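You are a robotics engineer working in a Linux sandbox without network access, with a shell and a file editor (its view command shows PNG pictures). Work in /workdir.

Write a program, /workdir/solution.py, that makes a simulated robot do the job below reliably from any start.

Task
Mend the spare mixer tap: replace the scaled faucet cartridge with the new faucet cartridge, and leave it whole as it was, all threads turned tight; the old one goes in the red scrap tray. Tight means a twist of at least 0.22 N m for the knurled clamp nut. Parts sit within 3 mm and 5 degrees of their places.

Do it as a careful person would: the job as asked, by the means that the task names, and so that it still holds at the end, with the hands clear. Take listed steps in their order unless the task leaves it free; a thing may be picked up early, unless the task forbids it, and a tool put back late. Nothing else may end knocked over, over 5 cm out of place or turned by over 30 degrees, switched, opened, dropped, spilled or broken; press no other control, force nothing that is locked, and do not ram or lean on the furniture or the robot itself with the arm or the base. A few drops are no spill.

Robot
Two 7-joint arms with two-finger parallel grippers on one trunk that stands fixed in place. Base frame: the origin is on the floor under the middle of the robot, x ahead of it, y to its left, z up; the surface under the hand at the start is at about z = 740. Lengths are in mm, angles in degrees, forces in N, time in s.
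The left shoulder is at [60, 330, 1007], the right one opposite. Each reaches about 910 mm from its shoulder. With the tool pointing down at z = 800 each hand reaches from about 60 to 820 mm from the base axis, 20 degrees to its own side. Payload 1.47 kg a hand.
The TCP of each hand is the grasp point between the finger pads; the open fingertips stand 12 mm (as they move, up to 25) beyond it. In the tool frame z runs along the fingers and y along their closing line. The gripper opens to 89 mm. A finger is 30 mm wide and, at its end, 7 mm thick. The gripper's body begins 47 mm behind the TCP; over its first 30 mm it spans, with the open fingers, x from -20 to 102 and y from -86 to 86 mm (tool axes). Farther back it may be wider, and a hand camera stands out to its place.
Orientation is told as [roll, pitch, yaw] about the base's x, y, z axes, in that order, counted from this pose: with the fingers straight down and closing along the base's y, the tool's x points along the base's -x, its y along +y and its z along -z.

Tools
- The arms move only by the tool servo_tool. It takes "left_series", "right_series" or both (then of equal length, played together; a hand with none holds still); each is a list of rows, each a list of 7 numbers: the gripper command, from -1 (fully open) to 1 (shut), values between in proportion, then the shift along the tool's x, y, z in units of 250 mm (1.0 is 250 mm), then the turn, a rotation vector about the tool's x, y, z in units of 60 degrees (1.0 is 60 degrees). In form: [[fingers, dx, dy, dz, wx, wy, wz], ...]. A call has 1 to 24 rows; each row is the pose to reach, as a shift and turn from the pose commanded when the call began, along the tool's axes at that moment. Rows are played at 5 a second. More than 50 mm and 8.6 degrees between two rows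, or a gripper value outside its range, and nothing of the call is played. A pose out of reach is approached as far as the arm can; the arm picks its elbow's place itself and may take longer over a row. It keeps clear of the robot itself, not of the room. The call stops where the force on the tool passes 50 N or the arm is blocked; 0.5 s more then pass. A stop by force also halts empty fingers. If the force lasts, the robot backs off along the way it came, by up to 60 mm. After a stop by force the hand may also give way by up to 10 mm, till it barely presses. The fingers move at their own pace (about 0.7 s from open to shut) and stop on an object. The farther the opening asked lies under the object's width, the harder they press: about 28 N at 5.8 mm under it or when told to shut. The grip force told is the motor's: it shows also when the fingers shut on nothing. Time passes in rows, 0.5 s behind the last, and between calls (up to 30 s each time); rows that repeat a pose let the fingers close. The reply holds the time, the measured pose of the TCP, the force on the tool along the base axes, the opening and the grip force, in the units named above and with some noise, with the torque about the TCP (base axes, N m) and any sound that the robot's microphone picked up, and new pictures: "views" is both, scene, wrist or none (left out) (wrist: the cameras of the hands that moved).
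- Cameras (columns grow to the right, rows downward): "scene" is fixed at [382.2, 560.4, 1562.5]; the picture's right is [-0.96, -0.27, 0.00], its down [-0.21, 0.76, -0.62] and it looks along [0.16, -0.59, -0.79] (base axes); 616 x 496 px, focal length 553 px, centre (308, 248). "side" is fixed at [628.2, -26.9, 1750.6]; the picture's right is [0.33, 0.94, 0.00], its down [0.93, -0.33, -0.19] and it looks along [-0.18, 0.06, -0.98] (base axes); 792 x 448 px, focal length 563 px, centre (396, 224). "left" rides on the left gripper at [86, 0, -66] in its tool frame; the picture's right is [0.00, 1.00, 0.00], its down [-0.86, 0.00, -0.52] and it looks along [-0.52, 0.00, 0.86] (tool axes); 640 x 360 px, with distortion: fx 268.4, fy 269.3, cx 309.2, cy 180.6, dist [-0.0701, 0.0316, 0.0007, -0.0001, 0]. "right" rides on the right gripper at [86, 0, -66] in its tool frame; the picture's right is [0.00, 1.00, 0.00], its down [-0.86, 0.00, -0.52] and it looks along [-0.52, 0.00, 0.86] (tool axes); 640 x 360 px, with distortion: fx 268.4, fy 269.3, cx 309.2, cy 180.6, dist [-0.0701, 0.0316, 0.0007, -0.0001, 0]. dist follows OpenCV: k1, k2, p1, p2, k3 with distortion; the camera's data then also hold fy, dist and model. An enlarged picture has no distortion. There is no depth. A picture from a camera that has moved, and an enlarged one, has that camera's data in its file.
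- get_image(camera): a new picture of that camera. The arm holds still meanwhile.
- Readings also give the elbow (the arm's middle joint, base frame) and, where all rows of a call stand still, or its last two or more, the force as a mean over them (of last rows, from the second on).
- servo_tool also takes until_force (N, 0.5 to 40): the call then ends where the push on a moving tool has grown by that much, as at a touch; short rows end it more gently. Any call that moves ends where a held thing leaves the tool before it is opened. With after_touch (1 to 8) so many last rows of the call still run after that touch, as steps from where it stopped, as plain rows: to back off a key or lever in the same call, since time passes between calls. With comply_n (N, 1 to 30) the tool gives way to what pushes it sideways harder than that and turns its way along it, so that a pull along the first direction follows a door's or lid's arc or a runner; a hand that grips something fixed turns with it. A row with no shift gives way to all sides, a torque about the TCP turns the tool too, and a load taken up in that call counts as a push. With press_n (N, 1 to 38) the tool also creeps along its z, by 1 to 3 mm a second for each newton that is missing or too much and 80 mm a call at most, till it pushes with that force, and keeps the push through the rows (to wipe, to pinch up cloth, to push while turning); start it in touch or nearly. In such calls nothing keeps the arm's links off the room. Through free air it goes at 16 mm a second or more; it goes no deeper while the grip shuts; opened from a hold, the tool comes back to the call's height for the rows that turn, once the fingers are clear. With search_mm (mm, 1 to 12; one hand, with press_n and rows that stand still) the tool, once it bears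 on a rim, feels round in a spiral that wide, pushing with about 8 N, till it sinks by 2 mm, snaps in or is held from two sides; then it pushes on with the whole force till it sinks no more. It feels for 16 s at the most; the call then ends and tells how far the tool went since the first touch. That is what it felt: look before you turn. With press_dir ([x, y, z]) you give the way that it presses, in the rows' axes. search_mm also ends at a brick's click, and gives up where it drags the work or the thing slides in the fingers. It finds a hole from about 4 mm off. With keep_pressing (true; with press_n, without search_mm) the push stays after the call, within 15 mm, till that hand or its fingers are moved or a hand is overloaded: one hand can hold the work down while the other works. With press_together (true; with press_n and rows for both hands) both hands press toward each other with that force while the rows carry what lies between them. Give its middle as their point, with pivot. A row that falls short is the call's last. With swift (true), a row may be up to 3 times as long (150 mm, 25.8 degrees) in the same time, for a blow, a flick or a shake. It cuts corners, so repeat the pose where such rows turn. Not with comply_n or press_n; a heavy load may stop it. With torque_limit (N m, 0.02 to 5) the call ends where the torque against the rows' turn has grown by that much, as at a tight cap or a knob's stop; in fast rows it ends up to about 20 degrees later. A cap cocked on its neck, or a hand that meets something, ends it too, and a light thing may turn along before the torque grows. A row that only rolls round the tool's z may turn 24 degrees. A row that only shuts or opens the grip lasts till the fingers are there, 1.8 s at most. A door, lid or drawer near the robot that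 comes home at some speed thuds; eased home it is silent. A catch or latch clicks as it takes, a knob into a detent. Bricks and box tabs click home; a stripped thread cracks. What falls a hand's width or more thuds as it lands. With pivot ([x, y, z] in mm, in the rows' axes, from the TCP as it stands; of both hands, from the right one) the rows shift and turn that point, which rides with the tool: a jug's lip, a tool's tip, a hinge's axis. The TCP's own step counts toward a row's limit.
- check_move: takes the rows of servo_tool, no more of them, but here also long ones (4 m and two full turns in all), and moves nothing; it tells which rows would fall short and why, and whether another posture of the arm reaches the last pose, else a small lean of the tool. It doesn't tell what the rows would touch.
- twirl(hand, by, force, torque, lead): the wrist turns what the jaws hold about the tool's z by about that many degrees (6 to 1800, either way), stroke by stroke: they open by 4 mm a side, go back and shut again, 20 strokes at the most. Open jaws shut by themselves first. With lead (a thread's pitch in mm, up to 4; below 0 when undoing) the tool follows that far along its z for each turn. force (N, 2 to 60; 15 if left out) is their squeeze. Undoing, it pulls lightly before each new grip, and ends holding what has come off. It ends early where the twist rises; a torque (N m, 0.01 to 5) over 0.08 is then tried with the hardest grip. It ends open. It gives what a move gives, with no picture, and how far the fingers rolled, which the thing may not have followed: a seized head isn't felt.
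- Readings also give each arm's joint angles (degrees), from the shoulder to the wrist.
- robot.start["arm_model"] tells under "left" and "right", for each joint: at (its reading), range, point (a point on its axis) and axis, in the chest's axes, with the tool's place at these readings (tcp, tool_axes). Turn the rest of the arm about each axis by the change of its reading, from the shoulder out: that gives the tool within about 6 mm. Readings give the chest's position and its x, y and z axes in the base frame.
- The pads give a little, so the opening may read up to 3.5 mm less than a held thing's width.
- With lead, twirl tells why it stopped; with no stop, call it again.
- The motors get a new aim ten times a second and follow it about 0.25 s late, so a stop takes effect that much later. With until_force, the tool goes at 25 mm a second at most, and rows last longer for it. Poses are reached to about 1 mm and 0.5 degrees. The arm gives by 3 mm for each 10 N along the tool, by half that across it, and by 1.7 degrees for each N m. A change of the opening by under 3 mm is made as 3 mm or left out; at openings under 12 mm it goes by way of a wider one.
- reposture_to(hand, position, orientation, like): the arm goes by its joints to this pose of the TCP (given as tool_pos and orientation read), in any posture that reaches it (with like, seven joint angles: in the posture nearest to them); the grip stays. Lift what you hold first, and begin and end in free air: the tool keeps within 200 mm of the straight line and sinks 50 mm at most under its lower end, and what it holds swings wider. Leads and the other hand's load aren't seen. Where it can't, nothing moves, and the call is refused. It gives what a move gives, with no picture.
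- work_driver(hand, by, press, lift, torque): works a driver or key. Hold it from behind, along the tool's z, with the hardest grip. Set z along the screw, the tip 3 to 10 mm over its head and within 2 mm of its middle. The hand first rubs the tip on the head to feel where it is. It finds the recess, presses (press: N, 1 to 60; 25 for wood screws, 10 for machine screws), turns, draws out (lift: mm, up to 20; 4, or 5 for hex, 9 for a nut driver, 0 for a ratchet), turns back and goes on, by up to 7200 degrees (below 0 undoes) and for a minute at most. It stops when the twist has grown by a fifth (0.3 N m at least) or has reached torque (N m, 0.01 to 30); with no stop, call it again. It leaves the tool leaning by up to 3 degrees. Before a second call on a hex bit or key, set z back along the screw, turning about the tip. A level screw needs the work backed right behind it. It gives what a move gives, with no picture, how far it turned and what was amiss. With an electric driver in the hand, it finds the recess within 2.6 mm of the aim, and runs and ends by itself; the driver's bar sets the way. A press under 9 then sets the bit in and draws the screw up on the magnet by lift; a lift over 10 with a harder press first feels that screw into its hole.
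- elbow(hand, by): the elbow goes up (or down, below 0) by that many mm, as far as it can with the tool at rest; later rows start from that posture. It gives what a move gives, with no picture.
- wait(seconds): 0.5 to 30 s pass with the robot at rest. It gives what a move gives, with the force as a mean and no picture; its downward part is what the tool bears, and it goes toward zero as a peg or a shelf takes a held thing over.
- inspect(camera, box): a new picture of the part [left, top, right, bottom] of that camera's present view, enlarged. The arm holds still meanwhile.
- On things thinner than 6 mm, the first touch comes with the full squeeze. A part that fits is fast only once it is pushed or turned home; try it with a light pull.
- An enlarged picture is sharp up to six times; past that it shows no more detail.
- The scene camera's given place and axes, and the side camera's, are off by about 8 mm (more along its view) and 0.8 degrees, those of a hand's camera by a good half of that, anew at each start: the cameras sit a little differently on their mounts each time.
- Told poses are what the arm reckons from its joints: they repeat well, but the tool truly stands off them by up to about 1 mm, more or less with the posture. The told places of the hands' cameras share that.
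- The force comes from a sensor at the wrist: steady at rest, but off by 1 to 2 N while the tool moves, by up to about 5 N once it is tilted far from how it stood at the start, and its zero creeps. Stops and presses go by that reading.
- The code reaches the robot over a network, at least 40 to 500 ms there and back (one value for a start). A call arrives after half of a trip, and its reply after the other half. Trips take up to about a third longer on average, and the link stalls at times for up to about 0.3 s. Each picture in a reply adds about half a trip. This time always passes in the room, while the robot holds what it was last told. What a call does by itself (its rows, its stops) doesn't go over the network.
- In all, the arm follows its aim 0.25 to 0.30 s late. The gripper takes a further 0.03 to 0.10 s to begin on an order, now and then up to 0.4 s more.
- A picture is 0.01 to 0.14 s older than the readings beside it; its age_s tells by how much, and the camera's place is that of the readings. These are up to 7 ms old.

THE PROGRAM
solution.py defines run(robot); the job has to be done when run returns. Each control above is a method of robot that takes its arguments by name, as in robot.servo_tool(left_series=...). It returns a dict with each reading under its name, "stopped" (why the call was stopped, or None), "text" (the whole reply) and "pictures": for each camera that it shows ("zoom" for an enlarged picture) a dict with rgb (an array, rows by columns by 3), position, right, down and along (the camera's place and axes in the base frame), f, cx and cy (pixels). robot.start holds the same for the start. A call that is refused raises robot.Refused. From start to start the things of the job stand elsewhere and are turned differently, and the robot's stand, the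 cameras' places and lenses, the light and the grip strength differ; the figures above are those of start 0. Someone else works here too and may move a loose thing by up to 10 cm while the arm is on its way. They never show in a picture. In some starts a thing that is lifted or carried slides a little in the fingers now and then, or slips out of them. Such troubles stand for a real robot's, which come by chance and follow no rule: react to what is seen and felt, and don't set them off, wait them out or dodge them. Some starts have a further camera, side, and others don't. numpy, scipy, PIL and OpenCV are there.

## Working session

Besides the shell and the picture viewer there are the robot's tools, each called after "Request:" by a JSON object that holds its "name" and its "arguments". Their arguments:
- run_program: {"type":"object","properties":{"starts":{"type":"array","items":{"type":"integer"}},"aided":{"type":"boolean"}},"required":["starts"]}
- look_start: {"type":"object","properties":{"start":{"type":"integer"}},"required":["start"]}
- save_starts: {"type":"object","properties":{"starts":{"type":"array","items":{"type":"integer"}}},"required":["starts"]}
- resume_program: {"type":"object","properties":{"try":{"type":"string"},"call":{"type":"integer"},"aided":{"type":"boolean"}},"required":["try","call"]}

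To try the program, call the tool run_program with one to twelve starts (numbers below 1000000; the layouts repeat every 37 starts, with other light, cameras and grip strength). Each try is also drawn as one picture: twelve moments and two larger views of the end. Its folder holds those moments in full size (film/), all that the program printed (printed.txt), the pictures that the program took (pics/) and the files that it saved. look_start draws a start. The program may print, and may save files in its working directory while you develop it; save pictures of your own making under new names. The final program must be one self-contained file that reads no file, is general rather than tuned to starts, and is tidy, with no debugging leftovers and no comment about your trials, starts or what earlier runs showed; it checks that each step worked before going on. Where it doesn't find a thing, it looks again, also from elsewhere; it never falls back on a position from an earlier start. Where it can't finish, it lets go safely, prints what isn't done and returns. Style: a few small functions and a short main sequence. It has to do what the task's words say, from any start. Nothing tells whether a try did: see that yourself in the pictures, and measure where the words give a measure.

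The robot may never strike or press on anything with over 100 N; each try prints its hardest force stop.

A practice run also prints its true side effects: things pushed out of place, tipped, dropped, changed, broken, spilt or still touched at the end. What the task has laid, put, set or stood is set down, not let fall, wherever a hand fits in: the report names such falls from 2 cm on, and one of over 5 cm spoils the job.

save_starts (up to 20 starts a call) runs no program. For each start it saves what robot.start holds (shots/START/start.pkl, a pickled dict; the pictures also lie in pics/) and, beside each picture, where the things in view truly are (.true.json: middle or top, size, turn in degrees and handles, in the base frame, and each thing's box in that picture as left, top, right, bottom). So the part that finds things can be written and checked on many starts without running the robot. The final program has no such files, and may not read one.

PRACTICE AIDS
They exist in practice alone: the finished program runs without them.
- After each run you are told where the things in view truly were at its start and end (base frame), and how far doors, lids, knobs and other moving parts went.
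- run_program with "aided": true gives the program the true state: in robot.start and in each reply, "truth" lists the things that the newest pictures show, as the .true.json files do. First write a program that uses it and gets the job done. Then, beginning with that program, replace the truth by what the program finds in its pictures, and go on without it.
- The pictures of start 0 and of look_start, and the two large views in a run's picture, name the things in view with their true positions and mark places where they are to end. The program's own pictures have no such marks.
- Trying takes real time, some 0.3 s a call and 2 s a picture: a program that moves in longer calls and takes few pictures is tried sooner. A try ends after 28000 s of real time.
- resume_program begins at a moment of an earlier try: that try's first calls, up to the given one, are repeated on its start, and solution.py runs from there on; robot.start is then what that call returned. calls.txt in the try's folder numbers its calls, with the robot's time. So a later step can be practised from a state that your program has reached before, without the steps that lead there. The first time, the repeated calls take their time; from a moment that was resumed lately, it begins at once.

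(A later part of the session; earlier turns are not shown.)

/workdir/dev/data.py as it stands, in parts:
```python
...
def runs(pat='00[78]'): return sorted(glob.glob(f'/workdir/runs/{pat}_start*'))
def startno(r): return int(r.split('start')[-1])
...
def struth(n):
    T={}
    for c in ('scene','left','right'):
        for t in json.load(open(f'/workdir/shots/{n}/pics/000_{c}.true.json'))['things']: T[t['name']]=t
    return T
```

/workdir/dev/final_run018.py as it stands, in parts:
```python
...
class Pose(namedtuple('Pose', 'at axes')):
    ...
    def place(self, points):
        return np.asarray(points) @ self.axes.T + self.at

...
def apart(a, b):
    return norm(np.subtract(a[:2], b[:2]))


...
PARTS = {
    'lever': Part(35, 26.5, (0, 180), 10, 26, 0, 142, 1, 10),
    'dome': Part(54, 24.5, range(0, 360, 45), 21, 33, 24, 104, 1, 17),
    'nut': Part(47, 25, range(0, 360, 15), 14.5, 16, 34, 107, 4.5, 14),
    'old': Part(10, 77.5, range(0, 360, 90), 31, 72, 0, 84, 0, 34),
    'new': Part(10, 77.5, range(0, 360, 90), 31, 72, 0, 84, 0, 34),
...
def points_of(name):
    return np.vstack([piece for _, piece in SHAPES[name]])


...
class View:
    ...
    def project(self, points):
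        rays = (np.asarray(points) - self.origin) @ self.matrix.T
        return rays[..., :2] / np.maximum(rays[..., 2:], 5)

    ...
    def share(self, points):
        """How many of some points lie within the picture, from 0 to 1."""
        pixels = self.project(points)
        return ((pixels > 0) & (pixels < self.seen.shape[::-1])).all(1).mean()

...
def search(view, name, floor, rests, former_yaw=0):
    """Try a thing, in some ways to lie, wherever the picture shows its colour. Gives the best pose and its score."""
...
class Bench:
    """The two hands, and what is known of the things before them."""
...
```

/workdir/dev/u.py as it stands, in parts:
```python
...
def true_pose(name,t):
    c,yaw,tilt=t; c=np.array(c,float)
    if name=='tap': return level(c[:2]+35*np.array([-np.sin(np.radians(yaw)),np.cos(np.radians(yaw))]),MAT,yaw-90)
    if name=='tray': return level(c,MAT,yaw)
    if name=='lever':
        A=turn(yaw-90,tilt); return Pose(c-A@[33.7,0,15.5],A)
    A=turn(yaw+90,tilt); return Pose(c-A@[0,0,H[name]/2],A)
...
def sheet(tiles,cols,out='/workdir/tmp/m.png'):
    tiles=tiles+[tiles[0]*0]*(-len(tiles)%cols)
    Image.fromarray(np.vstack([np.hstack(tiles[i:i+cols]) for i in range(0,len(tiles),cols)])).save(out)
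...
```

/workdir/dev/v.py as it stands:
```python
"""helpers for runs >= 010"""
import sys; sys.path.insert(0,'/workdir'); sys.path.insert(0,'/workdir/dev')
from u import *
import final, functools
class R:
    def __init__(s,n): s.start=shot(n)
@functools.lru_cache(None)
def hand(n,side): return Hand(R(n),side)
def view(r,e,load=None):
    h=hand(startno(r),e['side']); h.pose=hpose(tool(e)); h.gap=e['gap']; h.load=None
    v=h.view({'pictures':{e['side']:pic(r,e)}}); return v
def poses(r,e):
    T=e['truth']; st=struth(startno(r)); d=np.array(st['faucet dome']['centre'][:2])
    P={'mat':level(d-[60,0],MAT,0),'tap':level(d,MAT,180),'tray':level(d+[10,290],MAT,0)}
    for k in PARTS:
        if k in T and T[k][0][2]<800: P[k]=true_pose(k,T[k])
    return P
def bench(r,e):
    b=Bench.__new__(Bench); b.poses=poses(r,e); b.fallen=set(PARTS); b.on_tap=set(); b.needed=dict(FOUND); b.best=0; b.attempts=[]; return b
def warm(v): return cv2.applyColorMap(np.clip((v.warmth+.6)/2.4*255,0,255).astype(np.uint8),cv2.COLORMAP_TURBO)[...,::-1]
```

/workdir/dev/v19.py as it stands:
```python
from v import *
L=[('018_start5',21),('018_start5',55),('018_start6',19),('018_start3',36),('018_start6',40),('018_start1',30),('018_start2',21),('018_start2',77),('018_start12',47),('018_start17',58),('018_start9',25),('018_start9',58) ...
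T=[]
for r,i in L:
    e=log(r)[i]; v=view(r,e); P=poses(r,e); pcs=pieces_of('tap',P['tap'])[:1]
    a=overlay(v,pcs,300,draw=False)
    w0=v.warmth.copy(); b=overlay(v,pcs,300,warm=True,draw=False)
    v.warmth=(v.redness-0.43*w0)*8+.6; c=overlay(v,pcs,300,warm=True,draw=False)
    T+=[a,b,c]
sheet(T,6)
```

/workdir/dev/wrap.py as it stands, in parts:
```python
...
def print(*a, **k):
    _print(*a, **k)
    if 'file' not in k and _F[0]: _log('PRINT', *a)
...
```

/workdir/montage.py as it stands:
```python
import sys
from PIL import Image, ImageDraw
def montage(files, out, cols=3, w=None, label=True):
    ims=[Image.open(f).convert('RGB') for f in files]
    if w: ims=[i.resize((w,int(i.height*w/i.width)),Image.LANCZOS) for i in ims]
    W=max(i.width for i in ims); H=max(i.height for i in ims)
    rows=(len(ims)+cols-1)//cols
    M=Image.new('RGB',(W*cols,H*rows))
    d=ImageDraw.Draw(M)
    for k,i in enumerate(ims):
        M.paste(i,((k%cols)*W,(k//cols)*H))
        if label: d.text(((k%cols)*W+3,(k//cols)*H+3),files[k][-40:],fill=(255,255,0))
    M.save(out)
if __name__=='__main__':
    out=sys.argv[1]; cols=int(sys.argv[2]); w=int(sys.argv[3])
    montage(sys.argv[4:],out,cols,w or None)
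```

```bash
cd /workdir && cat dev/u.py dev/data.py dev/slips.py; sed -i "s#for r,i in L:#for r,i in L:\n    r='/workdir/runs/'+r#" dev/v19.py && cd dev && python v19.py; python slips.py 2>&1 | head -5
```

```text
import sys; sys.path.insert(0,'/workdir')
from final import *
from data import *
import time
FL=np.diag([1.,-1,-1])
def hpose(pr): return Pose(pr[0],pr[1]@FL)
H=dict(lever=31,dome=33,nut=16,old=72,new=72)
def true_pose(name,t):
    c,yaw,tilt=t; c=np.array(c,float)
    if name=='tap': return level(c[:2]+35*np.array([-np.sin(np.radians(yaw)),np.cos(np.radians(yaw))]),MAT,yaw-90)
    if name=='tray': return level(c,MAT,yaw)
    if name=='lever':
        A=turn(yaw-90,tilt); return Pose(c-A@[33.7,0,15.5],A)
    A=turn(yaw+90,tilt); return Pose(c-A@[0,0,H[name]/2],A)
def overlay(v,pieces,size=320,warm=False,draw=True):
    pts=v.project(np.vstack([p for _,p in pieces])); c=(pts.min(0)+pts.max(0))/2; h=np.ptp(pts,axis=0).max()*.62; k=size/2/h
    A=np.array([[k,0,size/2-k*c[0]],[0,k,size/2-k*c[1]]])
    src=cv2.applyColorMap(np.clip((v.warmth+.6)/2.4*255,0,255).astype(np.uint8),cv2.COLORMAP_TURBO)[...,::-1] if warm else (255*(v.rgb/255.)**.6).astype(np.uint8)
    im=cv2.warpAffine(np.ascontiguousarray(src),A,(size,size),flags=cv2.INTER_LINEAR)
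    for _,p in pieces*draw:
        cv2.polylines(im,[cv2.convexHull(np.round((v.project(p)*k+A[:,2])*16).astype(np.int32))],True,(255,0,255),1,cv2.LINE_AA,4)
    return im
def sheet(tiles,cols,out='/workdir/tmp/m.png'):
    tiles=tiles+[tiles[0]*0]*(-len(tiles)%cols)
    Image.fromarray(np.vstack([np.hstack(tiles[i:i+cols]) for i in range(0,len(tiles),cols)])).save(out)
OFF={1:(-1.3,.2),10:(-1,.6),11:(-1,-1.1),12:(-.7,-.3),14:(0,.3),18:(2.1,-.2),2:(.4,-.5),4:(1.8,.2),6:(-1.8,.1),7:(1.1,1.1),8:(-.2,-.8),9:(-1,-.7)}
import json, glob, pickle, os, numpy as np
from PIL import Image
from scipy.spatial.transform import Rotation as Rot
DOWN=np.diag([-1.,1,-1])
def runs(pat='00[78]'): return sorted(glob.glob(f'/workdir/runs/{pat}_start*'))
def startno(r): return int(r.split('start')[-1])
def log(r): return json.load(open(r+'/log.json'))
def pic(r,e):
    p={k:(np.array(v) if isinstance(v,list) else v) for k,v in e['data'].items()}
    p['rgb']=np.array(Image.open(r+'/'+e['name']).convert('RGB')); return p
def tool(e): return np.array(e['pos']), Rot.from_euler('xyz',e['ori'],degrees=True).as_matrix()@DOWN
def shot(n): return pickle.load(open(f'/workdir/shots/{n}/start.pkl','rb'))
def stool(s,side): return np.array(s[side+'_tool_pos']), Rot.from_euler('xyz',s[side+'_orientation'],degrees=True).as_matrix()@DOWN
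def struth(n):
    T={}
    for c in ('scene','left','right'):
        for t in json.load(open(f'/workdir/shots/{n}/pics/000_{c}.true.json'))['things']: T[t['name']]=t
    return T
import sys,re,glob
sys.path.insert(0,'/workdir/dev')
from data import *
for run in sys.argv[1:]:
  for f in sorted(glob.glob(f'/workdir/runs/{run}_start*/trace.txt')):
    n=int(f.split('/')[-2].split('start')[1]); L=open(f).read().split('\n')
    try: tap=np.array(struth(n%37)['faucet dome']['centre'][:2])
    except Exception: tap=np.zeros(2)
    for i,l in enumerate(L):
        if 'fingers are empty' in l:
            name=re.search(r'(lever|dome|nut|old|new)',l.split('PRINT')[1])[1]
            prev=[k for k in L[:i] if re.search(r' P \S+ \S+ \S+ O',k)]
            P=[np.array([float(v) for v in re.search(r' P (\S+) (\S+) (\S+)',k).groups()])-[*tap,748] for k in prev[-2:]]
            seen=[]
            for k in L[i-1:i+40]:
                m=re.search(rf' {name}:(\S+) (\S+) (\S+) y(\S+) t(\S+)',k)
                if m: seen.append(f"({float(m[1])-tap[0]:.0f},{float(m[2])-tap[1]:.0f},{float(m[3])-748:.0f} t{m[5]})")
            print(f.split('/')[-2],l.split()[0],name,prev[-1].split()[2],P[0].round(),P[1].round(),*seen[:2])
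```

View /workdir/tmp/m.png

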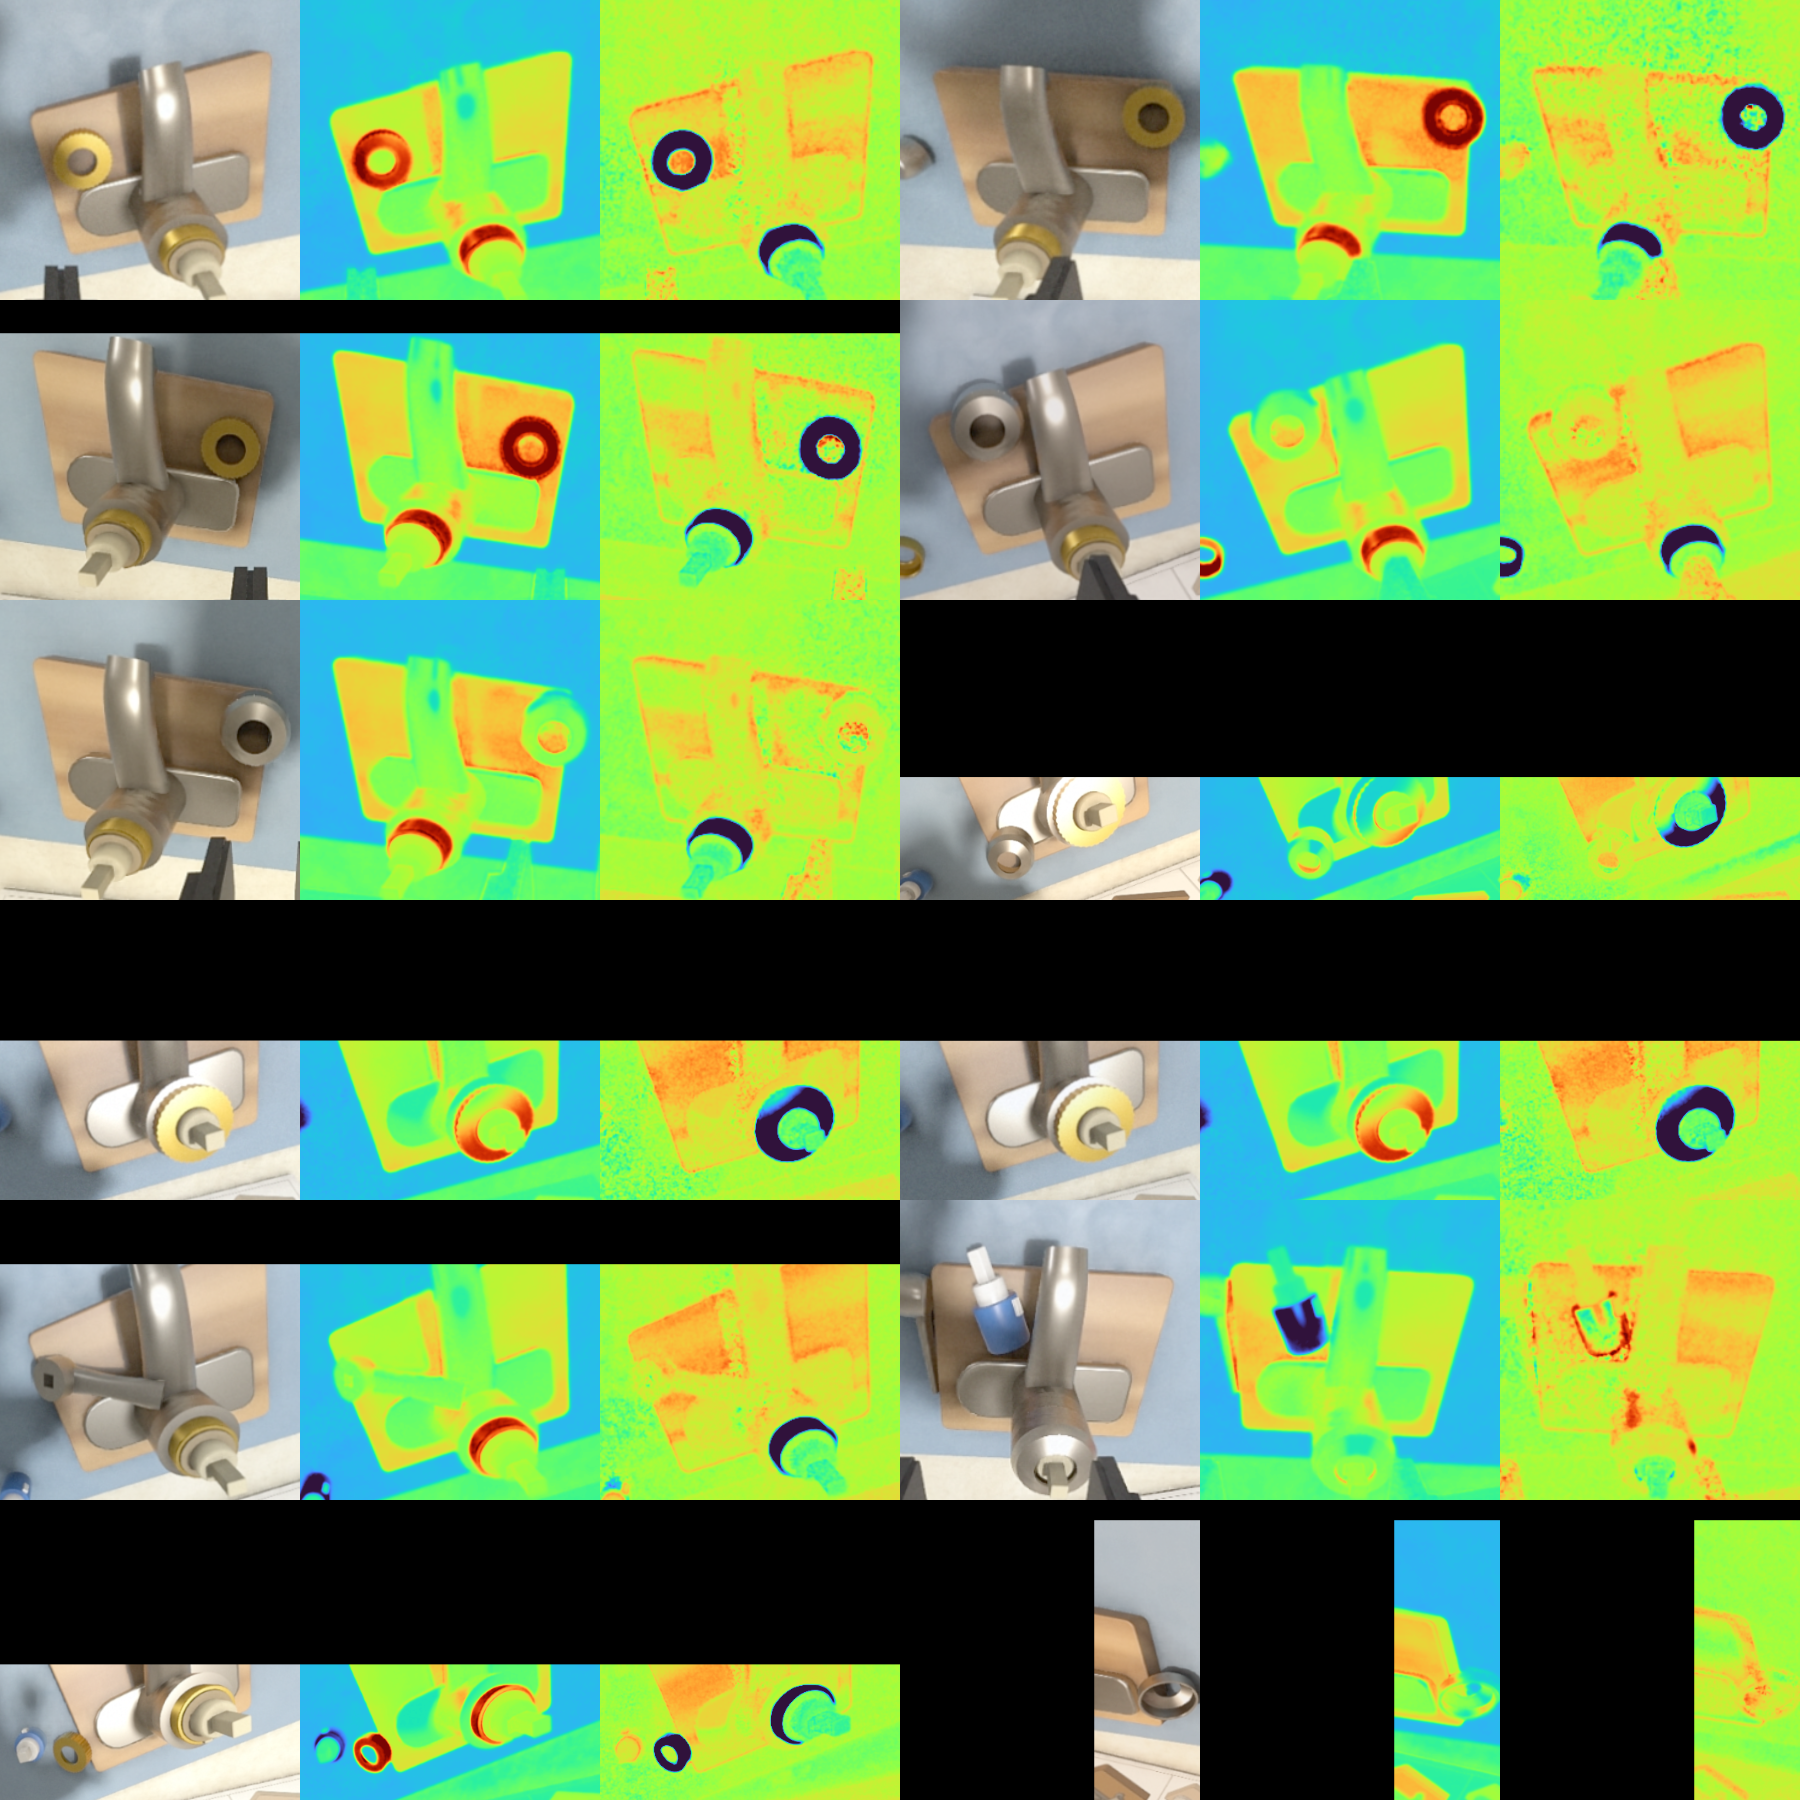

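```bash
cd /workdir/dev && python slips.py 011 012 013 014 015 016 017 018 2>&1
```

```text
011_start15 [309.3] old fetch/hand_over/rise/move [-179.  190.   35.] [-178.  190.  222.] (-95,222,16 t101) (-98,221,16 t90)
011_start16 [71.7] dome lay_aside/put_down/travel/move [  1.   1. 222.] [ -67. -318.  223.] (-64,-300,16 t0)
011_start19 [238.2] dome rise/move [ -0.  -0. 169.] [ -1.  -1. 223.] (13,1,137 t37)
011_start3 [275.9] new set_on/travel/rise/move [-116. -222.   78.] [-117. -222.  199.] (-116,-224,36 t0) (-115,-224,36 t1)
012_start12 [130.4] lever put_down/travel/rise/move [-88. 296. 384.] [-88. 296. 296.] (-27,160,18 t124) (-41,158,12 t177)
012_start14 [32.9] lever lay_aside/put_down/travel/move [ -1.  -1. 221.] [-110. -211.  221.] (-82,-201,13 t176) (-82,-201,12 t177)
012_start14 [205.0] dome fetch/hand_over/move [-122.  316.  222.] [-136.  198.  270.] (-114,249,18 t173) (-116,247,16 t180)
012_start14 [634.5] nut fetch/hand_over/rise/move [-136.  318.   25.] [-135.  319.  214.] (-158,322,8 t180) (-158,321,8 t180)
012_start14 [696.4] nut fetch/hand_over/rise/move [-158.  320.   25.] [-158.  320.  198.] (-176,314,8 t180)
012_start15 [76.7] dome lay_aside/put_down/travel/move [  28. -319.  222.] [  28. -320.   95.] (43,-306,16 t0)
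012_start19 [325.8] new lay_aside/put_down/travel/stroke [-131.  216.  222.] [-130.  216.  222.] (-131,215,36 t0) (-129,215,36 t0)
012_start5 [29.3] lever lay_aside/put_down/travel/move [  1.   1. 222.] [-30. -58. 222.] (-136,-52,48 t107) (-129,-98,15 t104)
012_start5 [105.5] lever put_down/travel/rise/move [-103.  277.  312.] [-104.  276.  231.] (-82,194,13 t176) (-82,194,12 t177)
012_start5 [260.6] lever put_down/travel/rise/move [-154.  215.   31.] [-154.  216.  207.] (-170,153,12 t177) (-170,153,13 t176)
012_start5 [284.6] lever fetch/hand_over/rise/move [-136.  156.   27.] [-136.  156.  103.] (-169,153,12 t177) (-169,154,13 t173)
012_start5 [314.6] lever fetch/hand_over/rise/move [-135.  154.   28.] [-135.  153.   93.] (-168,162,12 t177) (-168,163,13 t176)
012_start5 [339.8] lever fetch/hand_over/rise/move [-134.  159.   27.] [-135.  159.   92.] (-166,176,12 t177) (-165,176,13 t177)
012_start7 [452.6] lever set_on/travel/rise/move [  12. -335.   31.] [  12. -335.  174.] (-3,-322,9 t20) (-7,-319,210 t6)
013_start2 [500.8] nut put_down/travel/rise/move [ -5.  -2. 188.] [ -5.  -2. 222.] (-4,-2,128 t180)
013_start3 [552.4] lever fetch/hand_over/rise/move [  -7. -306.   41.] [  -7. -306.  201.] (-43,-310,12 t177) (-44,-310,12 t177)
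013_start4 [139.9] nut remove/lay_aside/take_off/feel [  0.   1. 140.] [  0.   0. 168.] (0,0,120 t0) (3,1,174 t7)
013_start7 [41.9] lever put_down/put_down/travel/move [  22. -235.  223.] [  26. -270.  222.] (108,-191,12 t11) (107,-193,11 t13)
014_start20 [38.1] lever move/let_go/open_for/jaws [ 493. -396.  101.] [ 493. -396.  101.]
014_start28 [321.5] nut move/let_go/open_for/jaws [547.  60. 206.] [546.  61. 206.]
014_start28 [348.3] nut move/let_go/open_for/jaws [532.  61. 211.] [532.  61. 211.]
014_start28 [533.0] lever move/let_go/open_for/jaws [ 607. -455.  174.] [ 607. -455.  174.]
014_start30 [184.9] old feel/let_go/open_for/jaws [ 708. -120.  190.] [ 708. -120.  189.]
014_start30 [302.4] new move/let_go/open_for/jaws [ 696. -152.  222.] [ 696. -152.  221.]
014_start30 [365.4] new move/let_go/open_for/jaws [508.   9. 313.] [508.   9. 313.]
014_start31 [221.1] old stroke/let_go/open_for/jaws [551. 100. 222.] [551. 101. 222.]
015_start1 [155.8] nut feel/let_go/open_for/jaws [ -0.   0. 162.] [ -0.   0. 162.] (0,1,120 t0) (-1,1,123 t0)
015_start3 [296.7] old stroke/let_go/open_for/jaws [-110.  177.  223.] [-110.  177.  223.] (-110,176,36 t0) (-111,175,36 t1)
015_start4 [36.4] lever move/let_go/open_for/jaws [-106. -332.  101.] [-106. -332.  101.] (-121,-322,9 t20)
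015_start7 [429.9] old stroke/let_go/open_for/jaws [-108.  178.  222.] [-108.  179.  222.] (-106,180,36 t1) (-105,180,36 t0)
016_start1 [329.6] new stroke/let_go/open_for/jaws [  18. -212.  222.] [  18. -212.  222.] (19,-211,36 t1) (19,-212,180 t1)
016_start15 [74.4] dome move/let_go/open_for/jaws [  30. -314.  221.] [  30. -313.  221.]
016_start2 [732.6] dome stroke/let_go/open_for/jaws [ -73. -322.  222.] [ -73. -322.  222.] (-154,-348,16 t180) (-153,-347,17 t180)
016_start3 [32.9] lever feel/let_go/open_for/jaws [ -2.   1. 198.] [ -2.   1. 198.] (-30,-2,126 t66) (-30,-2,167 t66)
016_start3 [101.2] dome feel/let_go/open_for/jaws [ -0.  -0. 165.] [ -1.  -0. 165.] (0,-1,122 t0) (0,0,122 t0)
016_start5 [149.0] nut move/let_go/open_for/jaws [-107.  177.  222.] [-108.  177.  222.] (-168,134,25 t90)
017_start119 [33.6] lever move/let_go/open_for/jaws [ -2.   0. 221.] [ -1.  -0. 221.]
017_start420 [71.8] dome feel/let_go/open_for/jaws [ -1.  -0. 167.] [ -1.  -0. 167.]
017_start450 [256.1] new move/let_go/open_for/jaws [  58. -193.  216.] [  58. -193.  216.]
017_start504 [335.4] nut move/let_go/open_for/jaws [ 635. -291.  174.] [ 635. -291.  174.]
017_start504 [359.1] nut move/let_go/open_for/jaws [ 635. -284.  164.] [ 636. -284.  165.]
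018_start1 [231.4] dome move/let_go/open_for/jaws [ 43. -92. 223.] [ 43. -92. 223.] (80,-155,17 t178) (80,-154,16 t180)
018_start1 [373.2] lever move/let_go/open_for/jaws [ -91. -303.  222.] [ -91. -304.  222.] (-78,-243,12 t177) (-77,-242,12 t177)
Traceback (most recent call last):
  File "/workdir/dev/slips.py", line 11, in <module>
    name=re.search(r'(lever|dome|nut|old|new)',l.split('PRINT')[1])[1]
         ~~~~~~~~~~~~~~~~~~~~~~~~~~~~~~~~~~~~~~~~~~~~~~~~~~~~~~~~~~^^^
TypeError: 'NoneType' object is not subscriptable
```

```bash
cd /workdir/dev && cat > v20.py <<'EOF'
from v import *
import re
for r in runs('018'):
    L=log(r); n=startno(r); d=np.array(struth(n)['faucet dome']['centre'][:2])
    for k in ('lever','dome','nut','new','old'):
        idx=[i for i,e in enumerate(L) if k in e['truth'] and e['truth'][k][0][2]<800 and (abs(e['truth'][k][0][1]-d[1])>375 or not -215<e['truth'][k][0][0]-d[0]<95)]
        if idx: print(r[-12:],k,idx[0],idx[-1],np.round(np.array(L[idx[-1]]['truth'][k][0])-[*d,748]),L[idx[-1]]['truth'][k][1:],'abs',L[idx[-1]]['truth'][k][0])
EOF
python v20.py; grep -c "fingers are empty" ../runs/018*/trace.txt; python ../montage.py ../tmp/m.png 2 800 ../start0/pics/000_scene.png ../start0/pics/000_side.png ../start0/pics/000_right.png ../start0/pics/000_left.png
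```

```text
/018_start12 new 54 68 [ 100. -188.   18.] [75.0, 90] abs [658.0, -358.0, 766.0]
/018_start13 new 68 82 [ 116. -164.    8.] [-177.0, 103] abs [824.0, -284.0, 756.0]
s/018_start2 lever 50 88 [ -61. -438.    4.] [-72.0, 177] abs [547.0, -558.0, 752.0]
s/018_start2 dome 8 88 [  91. -458.    8.] [-144.0, 180] abs [699.0, -578.0, 756.0]
s/018_start3 lever 45 80 [ 125. -406.    4.] [91.0, 177] abs [783.0, -576.0, 752.0]
../runs/018_start0/trace.txt:0
../runs/018_start1/trace.txt:2
../runs/018_start12/trace.txt:0
../runs/018_start13/trace.txt:0
../runs/018_start17/trace.txt:0
../runs/018_start2/trace.txt:2
../runs/018_start3/trace.txt:2
../runs/018_start4/trace.txt:5
../runs/018_start5/trace.txt:1
../runs/018_start6/trace.txt:0
../runs/018_start8/trace.txt:0
../runs/018_start9/trace.txt:0
```

View /workdir/tmp/m.png

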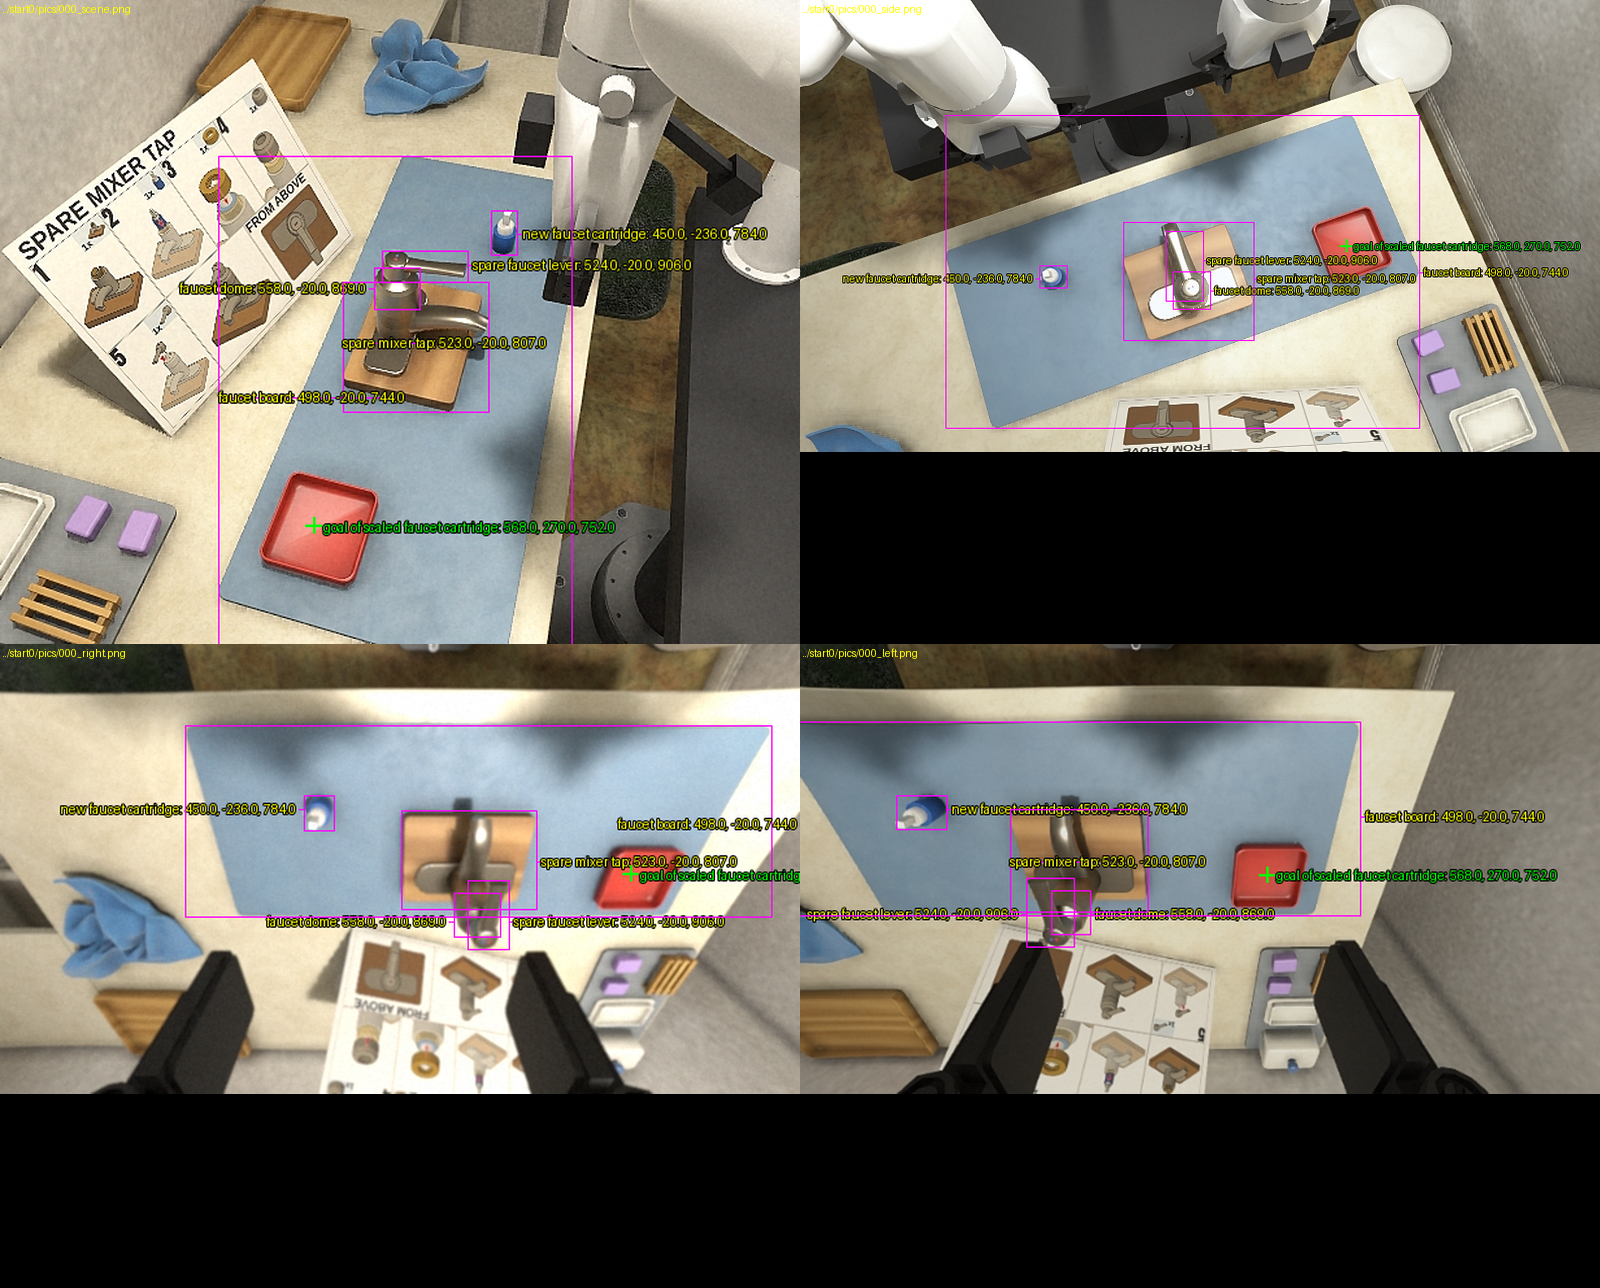

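```bash
cd /workdir/dev && cat > v21.py <<'EOF'
from v import *
T=[]
for r,k,lo,hi in (('018_start2','lever',50,88),('018_start2','dome',8,88),('018_start3','lever',45,80),('018_start13','new',68,82)):
    r='/workdir/runs/'+r; L=log(r); t=L[hi]['truth'][k]; P=true_pose(k,t); got=[]
    for i in range(lo,hi+1):
        e=L[i]; v=view(r,e)
        if v.share(P.place(points_of(k)))>.99 and v.seen[tuple(v.project(t[0]).astype(int)[::-1])]: got.append((norm(v.origin-t[0]),i,v))
    got.sort(key=lambda g:g[0]); seen=[]
    for d,i,v in got:
        if any(norm(v.origin-o)<20 for o in seen): continue
        seen.append(v.origin); print(r[-11:],k,i,round(d),v.origin.round())
        T.append(np.hstack([v.rgb,warm(v)]))
        if len(seen)==2: break
sheet([cv2.resize(t,None,fx=.75,fy=.75) for t in T],2)
EOF
python v21.py
```

```text
/018_start2 lever 50 345 [ 457. -385. 1037.]
/018_start2 lever 82 356 [ 566. -345. 1037.]
/018_start2 dome 49 315 [ 457. -384.  809.]
/018_start2 dome 48 326 [ 455. -385.  855.]
/018_start3 lever 45 335 [ 672. -431. 1033.]
/018_start3 lever 46 421 [ 576. -344. 1036.]
018_start13 new 82 333 [ 645. -243. 1033.]
018_start13 new 81 336 [ 654. -188. 1030.]
```

View /workdir/tmp/m.png

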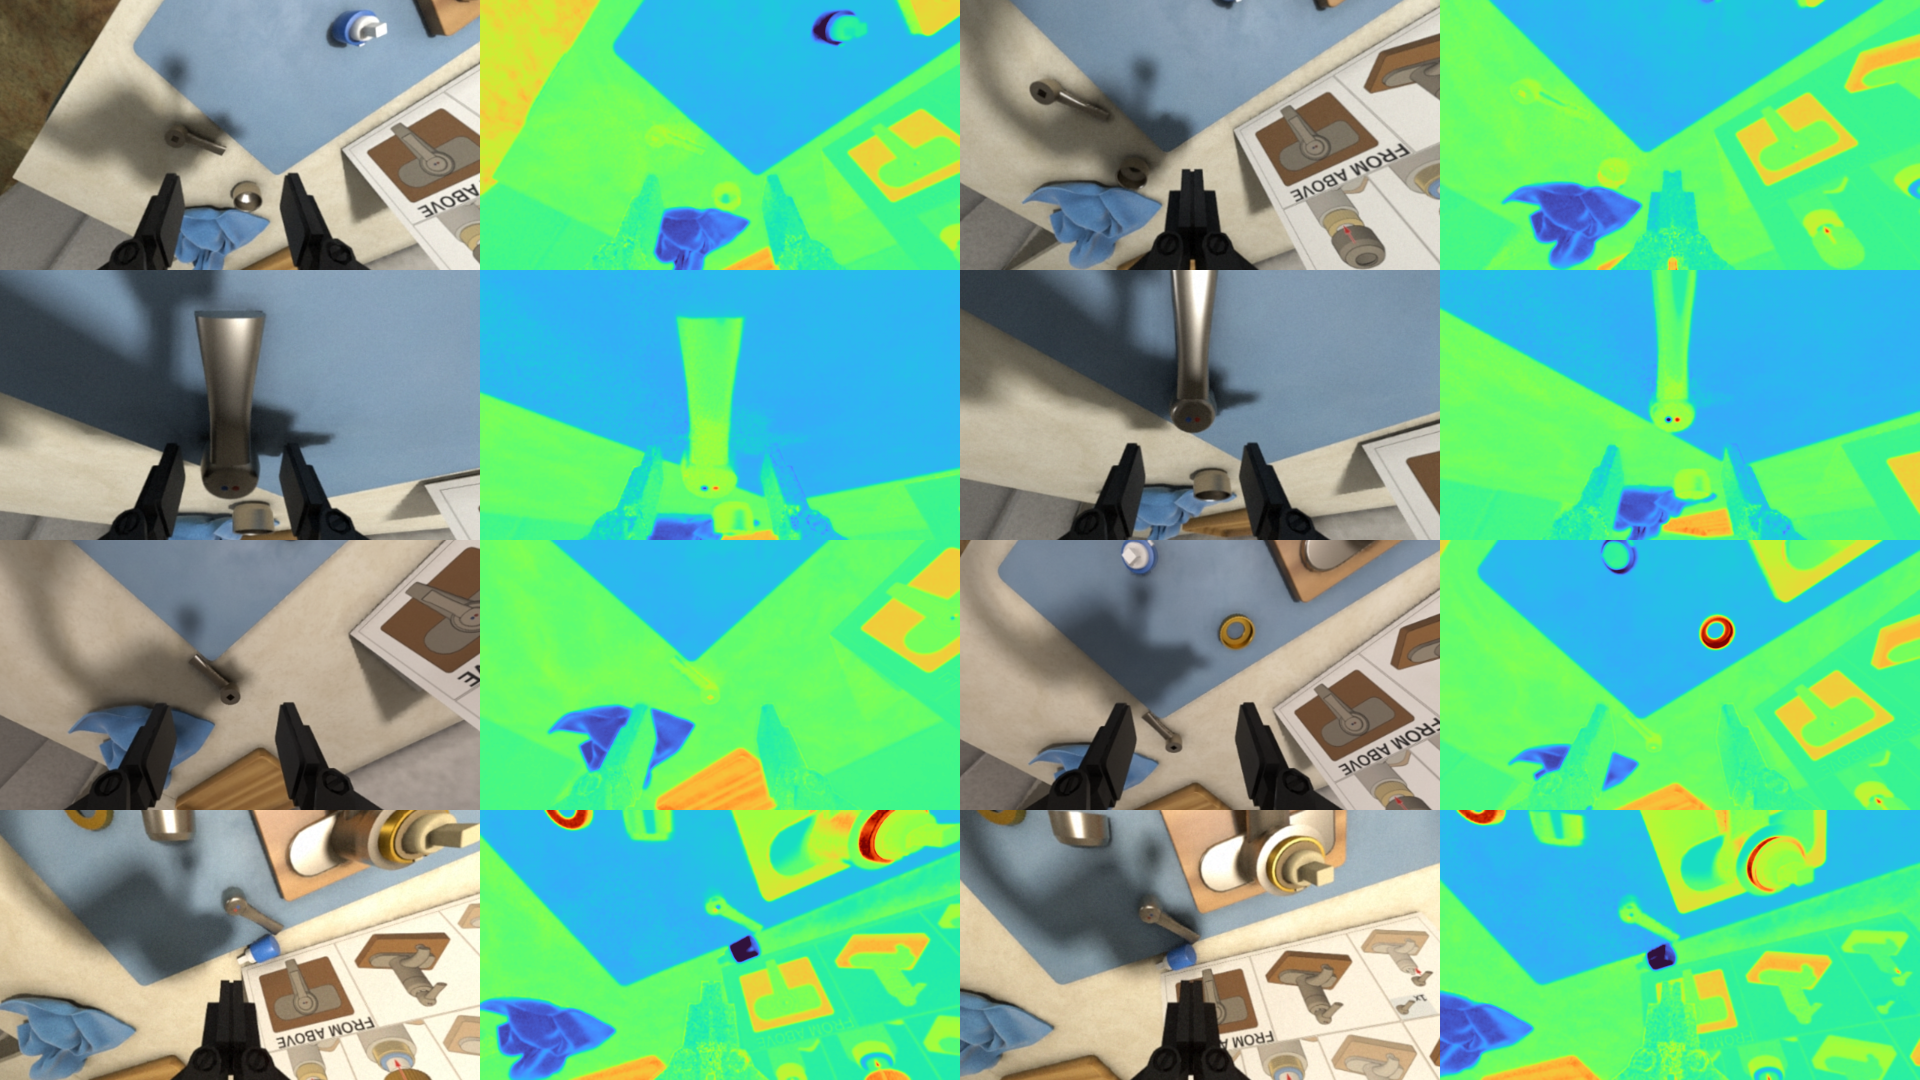

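```bash
cd /workdir
cd dev && cat > hard.py <<'EOF'
"""test set of fallen parts; python hard.py build | eval [filter]"""
from v import *
import pickle, multiprocessing as mp
def kind(k,t,d):
    x,y=np.array(t[0][:2])-d
    if abs(y)>375 or not -215<x<90: return 'off'
    if -99-5<x<55 and abs(y)<100 and t[0][2]>768: return 'on'
    if -99-30<x<80 and abs(y)<125: return 'by'
    return 'mat'
def build():
    S=[]
    for r in runs('01[23568]'):
        try: L=log(r)
        except Exception: continue
        n=startno(r); d=np.array(struth(n)['faucet dome']['centre'][:2]); seen=[]
        for i,e in enumerate(L):
            if not re.search('look|pick_up',e['tag']): continue
            for k in PARTS:
                t=e['truth'].get(k)
                if not t or t[0][2]>812 or not any(k in l for l in [LINES(r).get(i,'')]): continue
                o=np.array(e['data']['position']); c=np.array(t[0])
                if apart(e['pos'],c)>110: continue
                key=np.array([*o,*c,t[1],t[2]])
                if any(kk==k and abs(key-q).max()<12 for kk,q in seen): continue
                seen.append((k,key)); S.append((r,i,k,kind(k,t,d),'far' if e['pos'][2]>900 else 'near'))
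    pickle.dump(S,open('hard.pkl','wb'))
    import collections; print(sorted(collections.Counter(s[2:] for s in S).items()))
import re
@functools.lru_cache(None)
def LINES(r):
    out={}; last=None
    for l in open(r+'/trace.txt'):
        m=re.search(r' p(\d\d\d)\.png',l)
        if m: last=int(m[1]); out[last]=''
        m=re.search(r'> (?:spot|verify) (\w+)|PRINT \w+ (\w+): it is not where',l)
        if m and last is not None and not out[last]: out[last]=m[1] or m[2]
    return out
if __name__=='__main__':
    if sys.argv[1]=='build': build()
EOF
python hard.py build
```

```text
[(('dome', 'by', 'far'), 21), (('dome', 'by', 'near'), 8), (('dome', 'mat', 'far'), 116), (('dome', 'mat', 'near'), 133), (('dome', 'on', 'far'), 23), (('dome', 'on', 'near'), 7), (('lever', 'by', 'far'), 28), (('lever', 'by', 'near'), 8), (('lever', 'mat', 'far'), 182), (('lever', 'mat', 'near'), 186), (('lever', 'off', 'far'), 8), (('lever', 'on', 'far'), 14), (('lever', 'on', 'near'), 6), (('new', 'by', 'far'), 4), (('new', 'mat', 'far'), 80), (('new', 'mat', 'near'), 113), (('new', 'on', 'far'), 4), (('nut', 'by', 'far'), 17), (('nut', 'by', 'near'), 10), (('nut', 'mat', 'far'), 111), (('nut', 'mat', 'near'), 137), (('nut', 'off', 'far'), 4), (('nut', 'on', 'far'), 27), (('nut', 'on', 'near'), 24), (('old', 'by', 'far'), 4), (('old', 'mat', 'far'), 94), (('old', 'mat', 'near'), 60), (('old', 'on', 'far'), 8)]
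```

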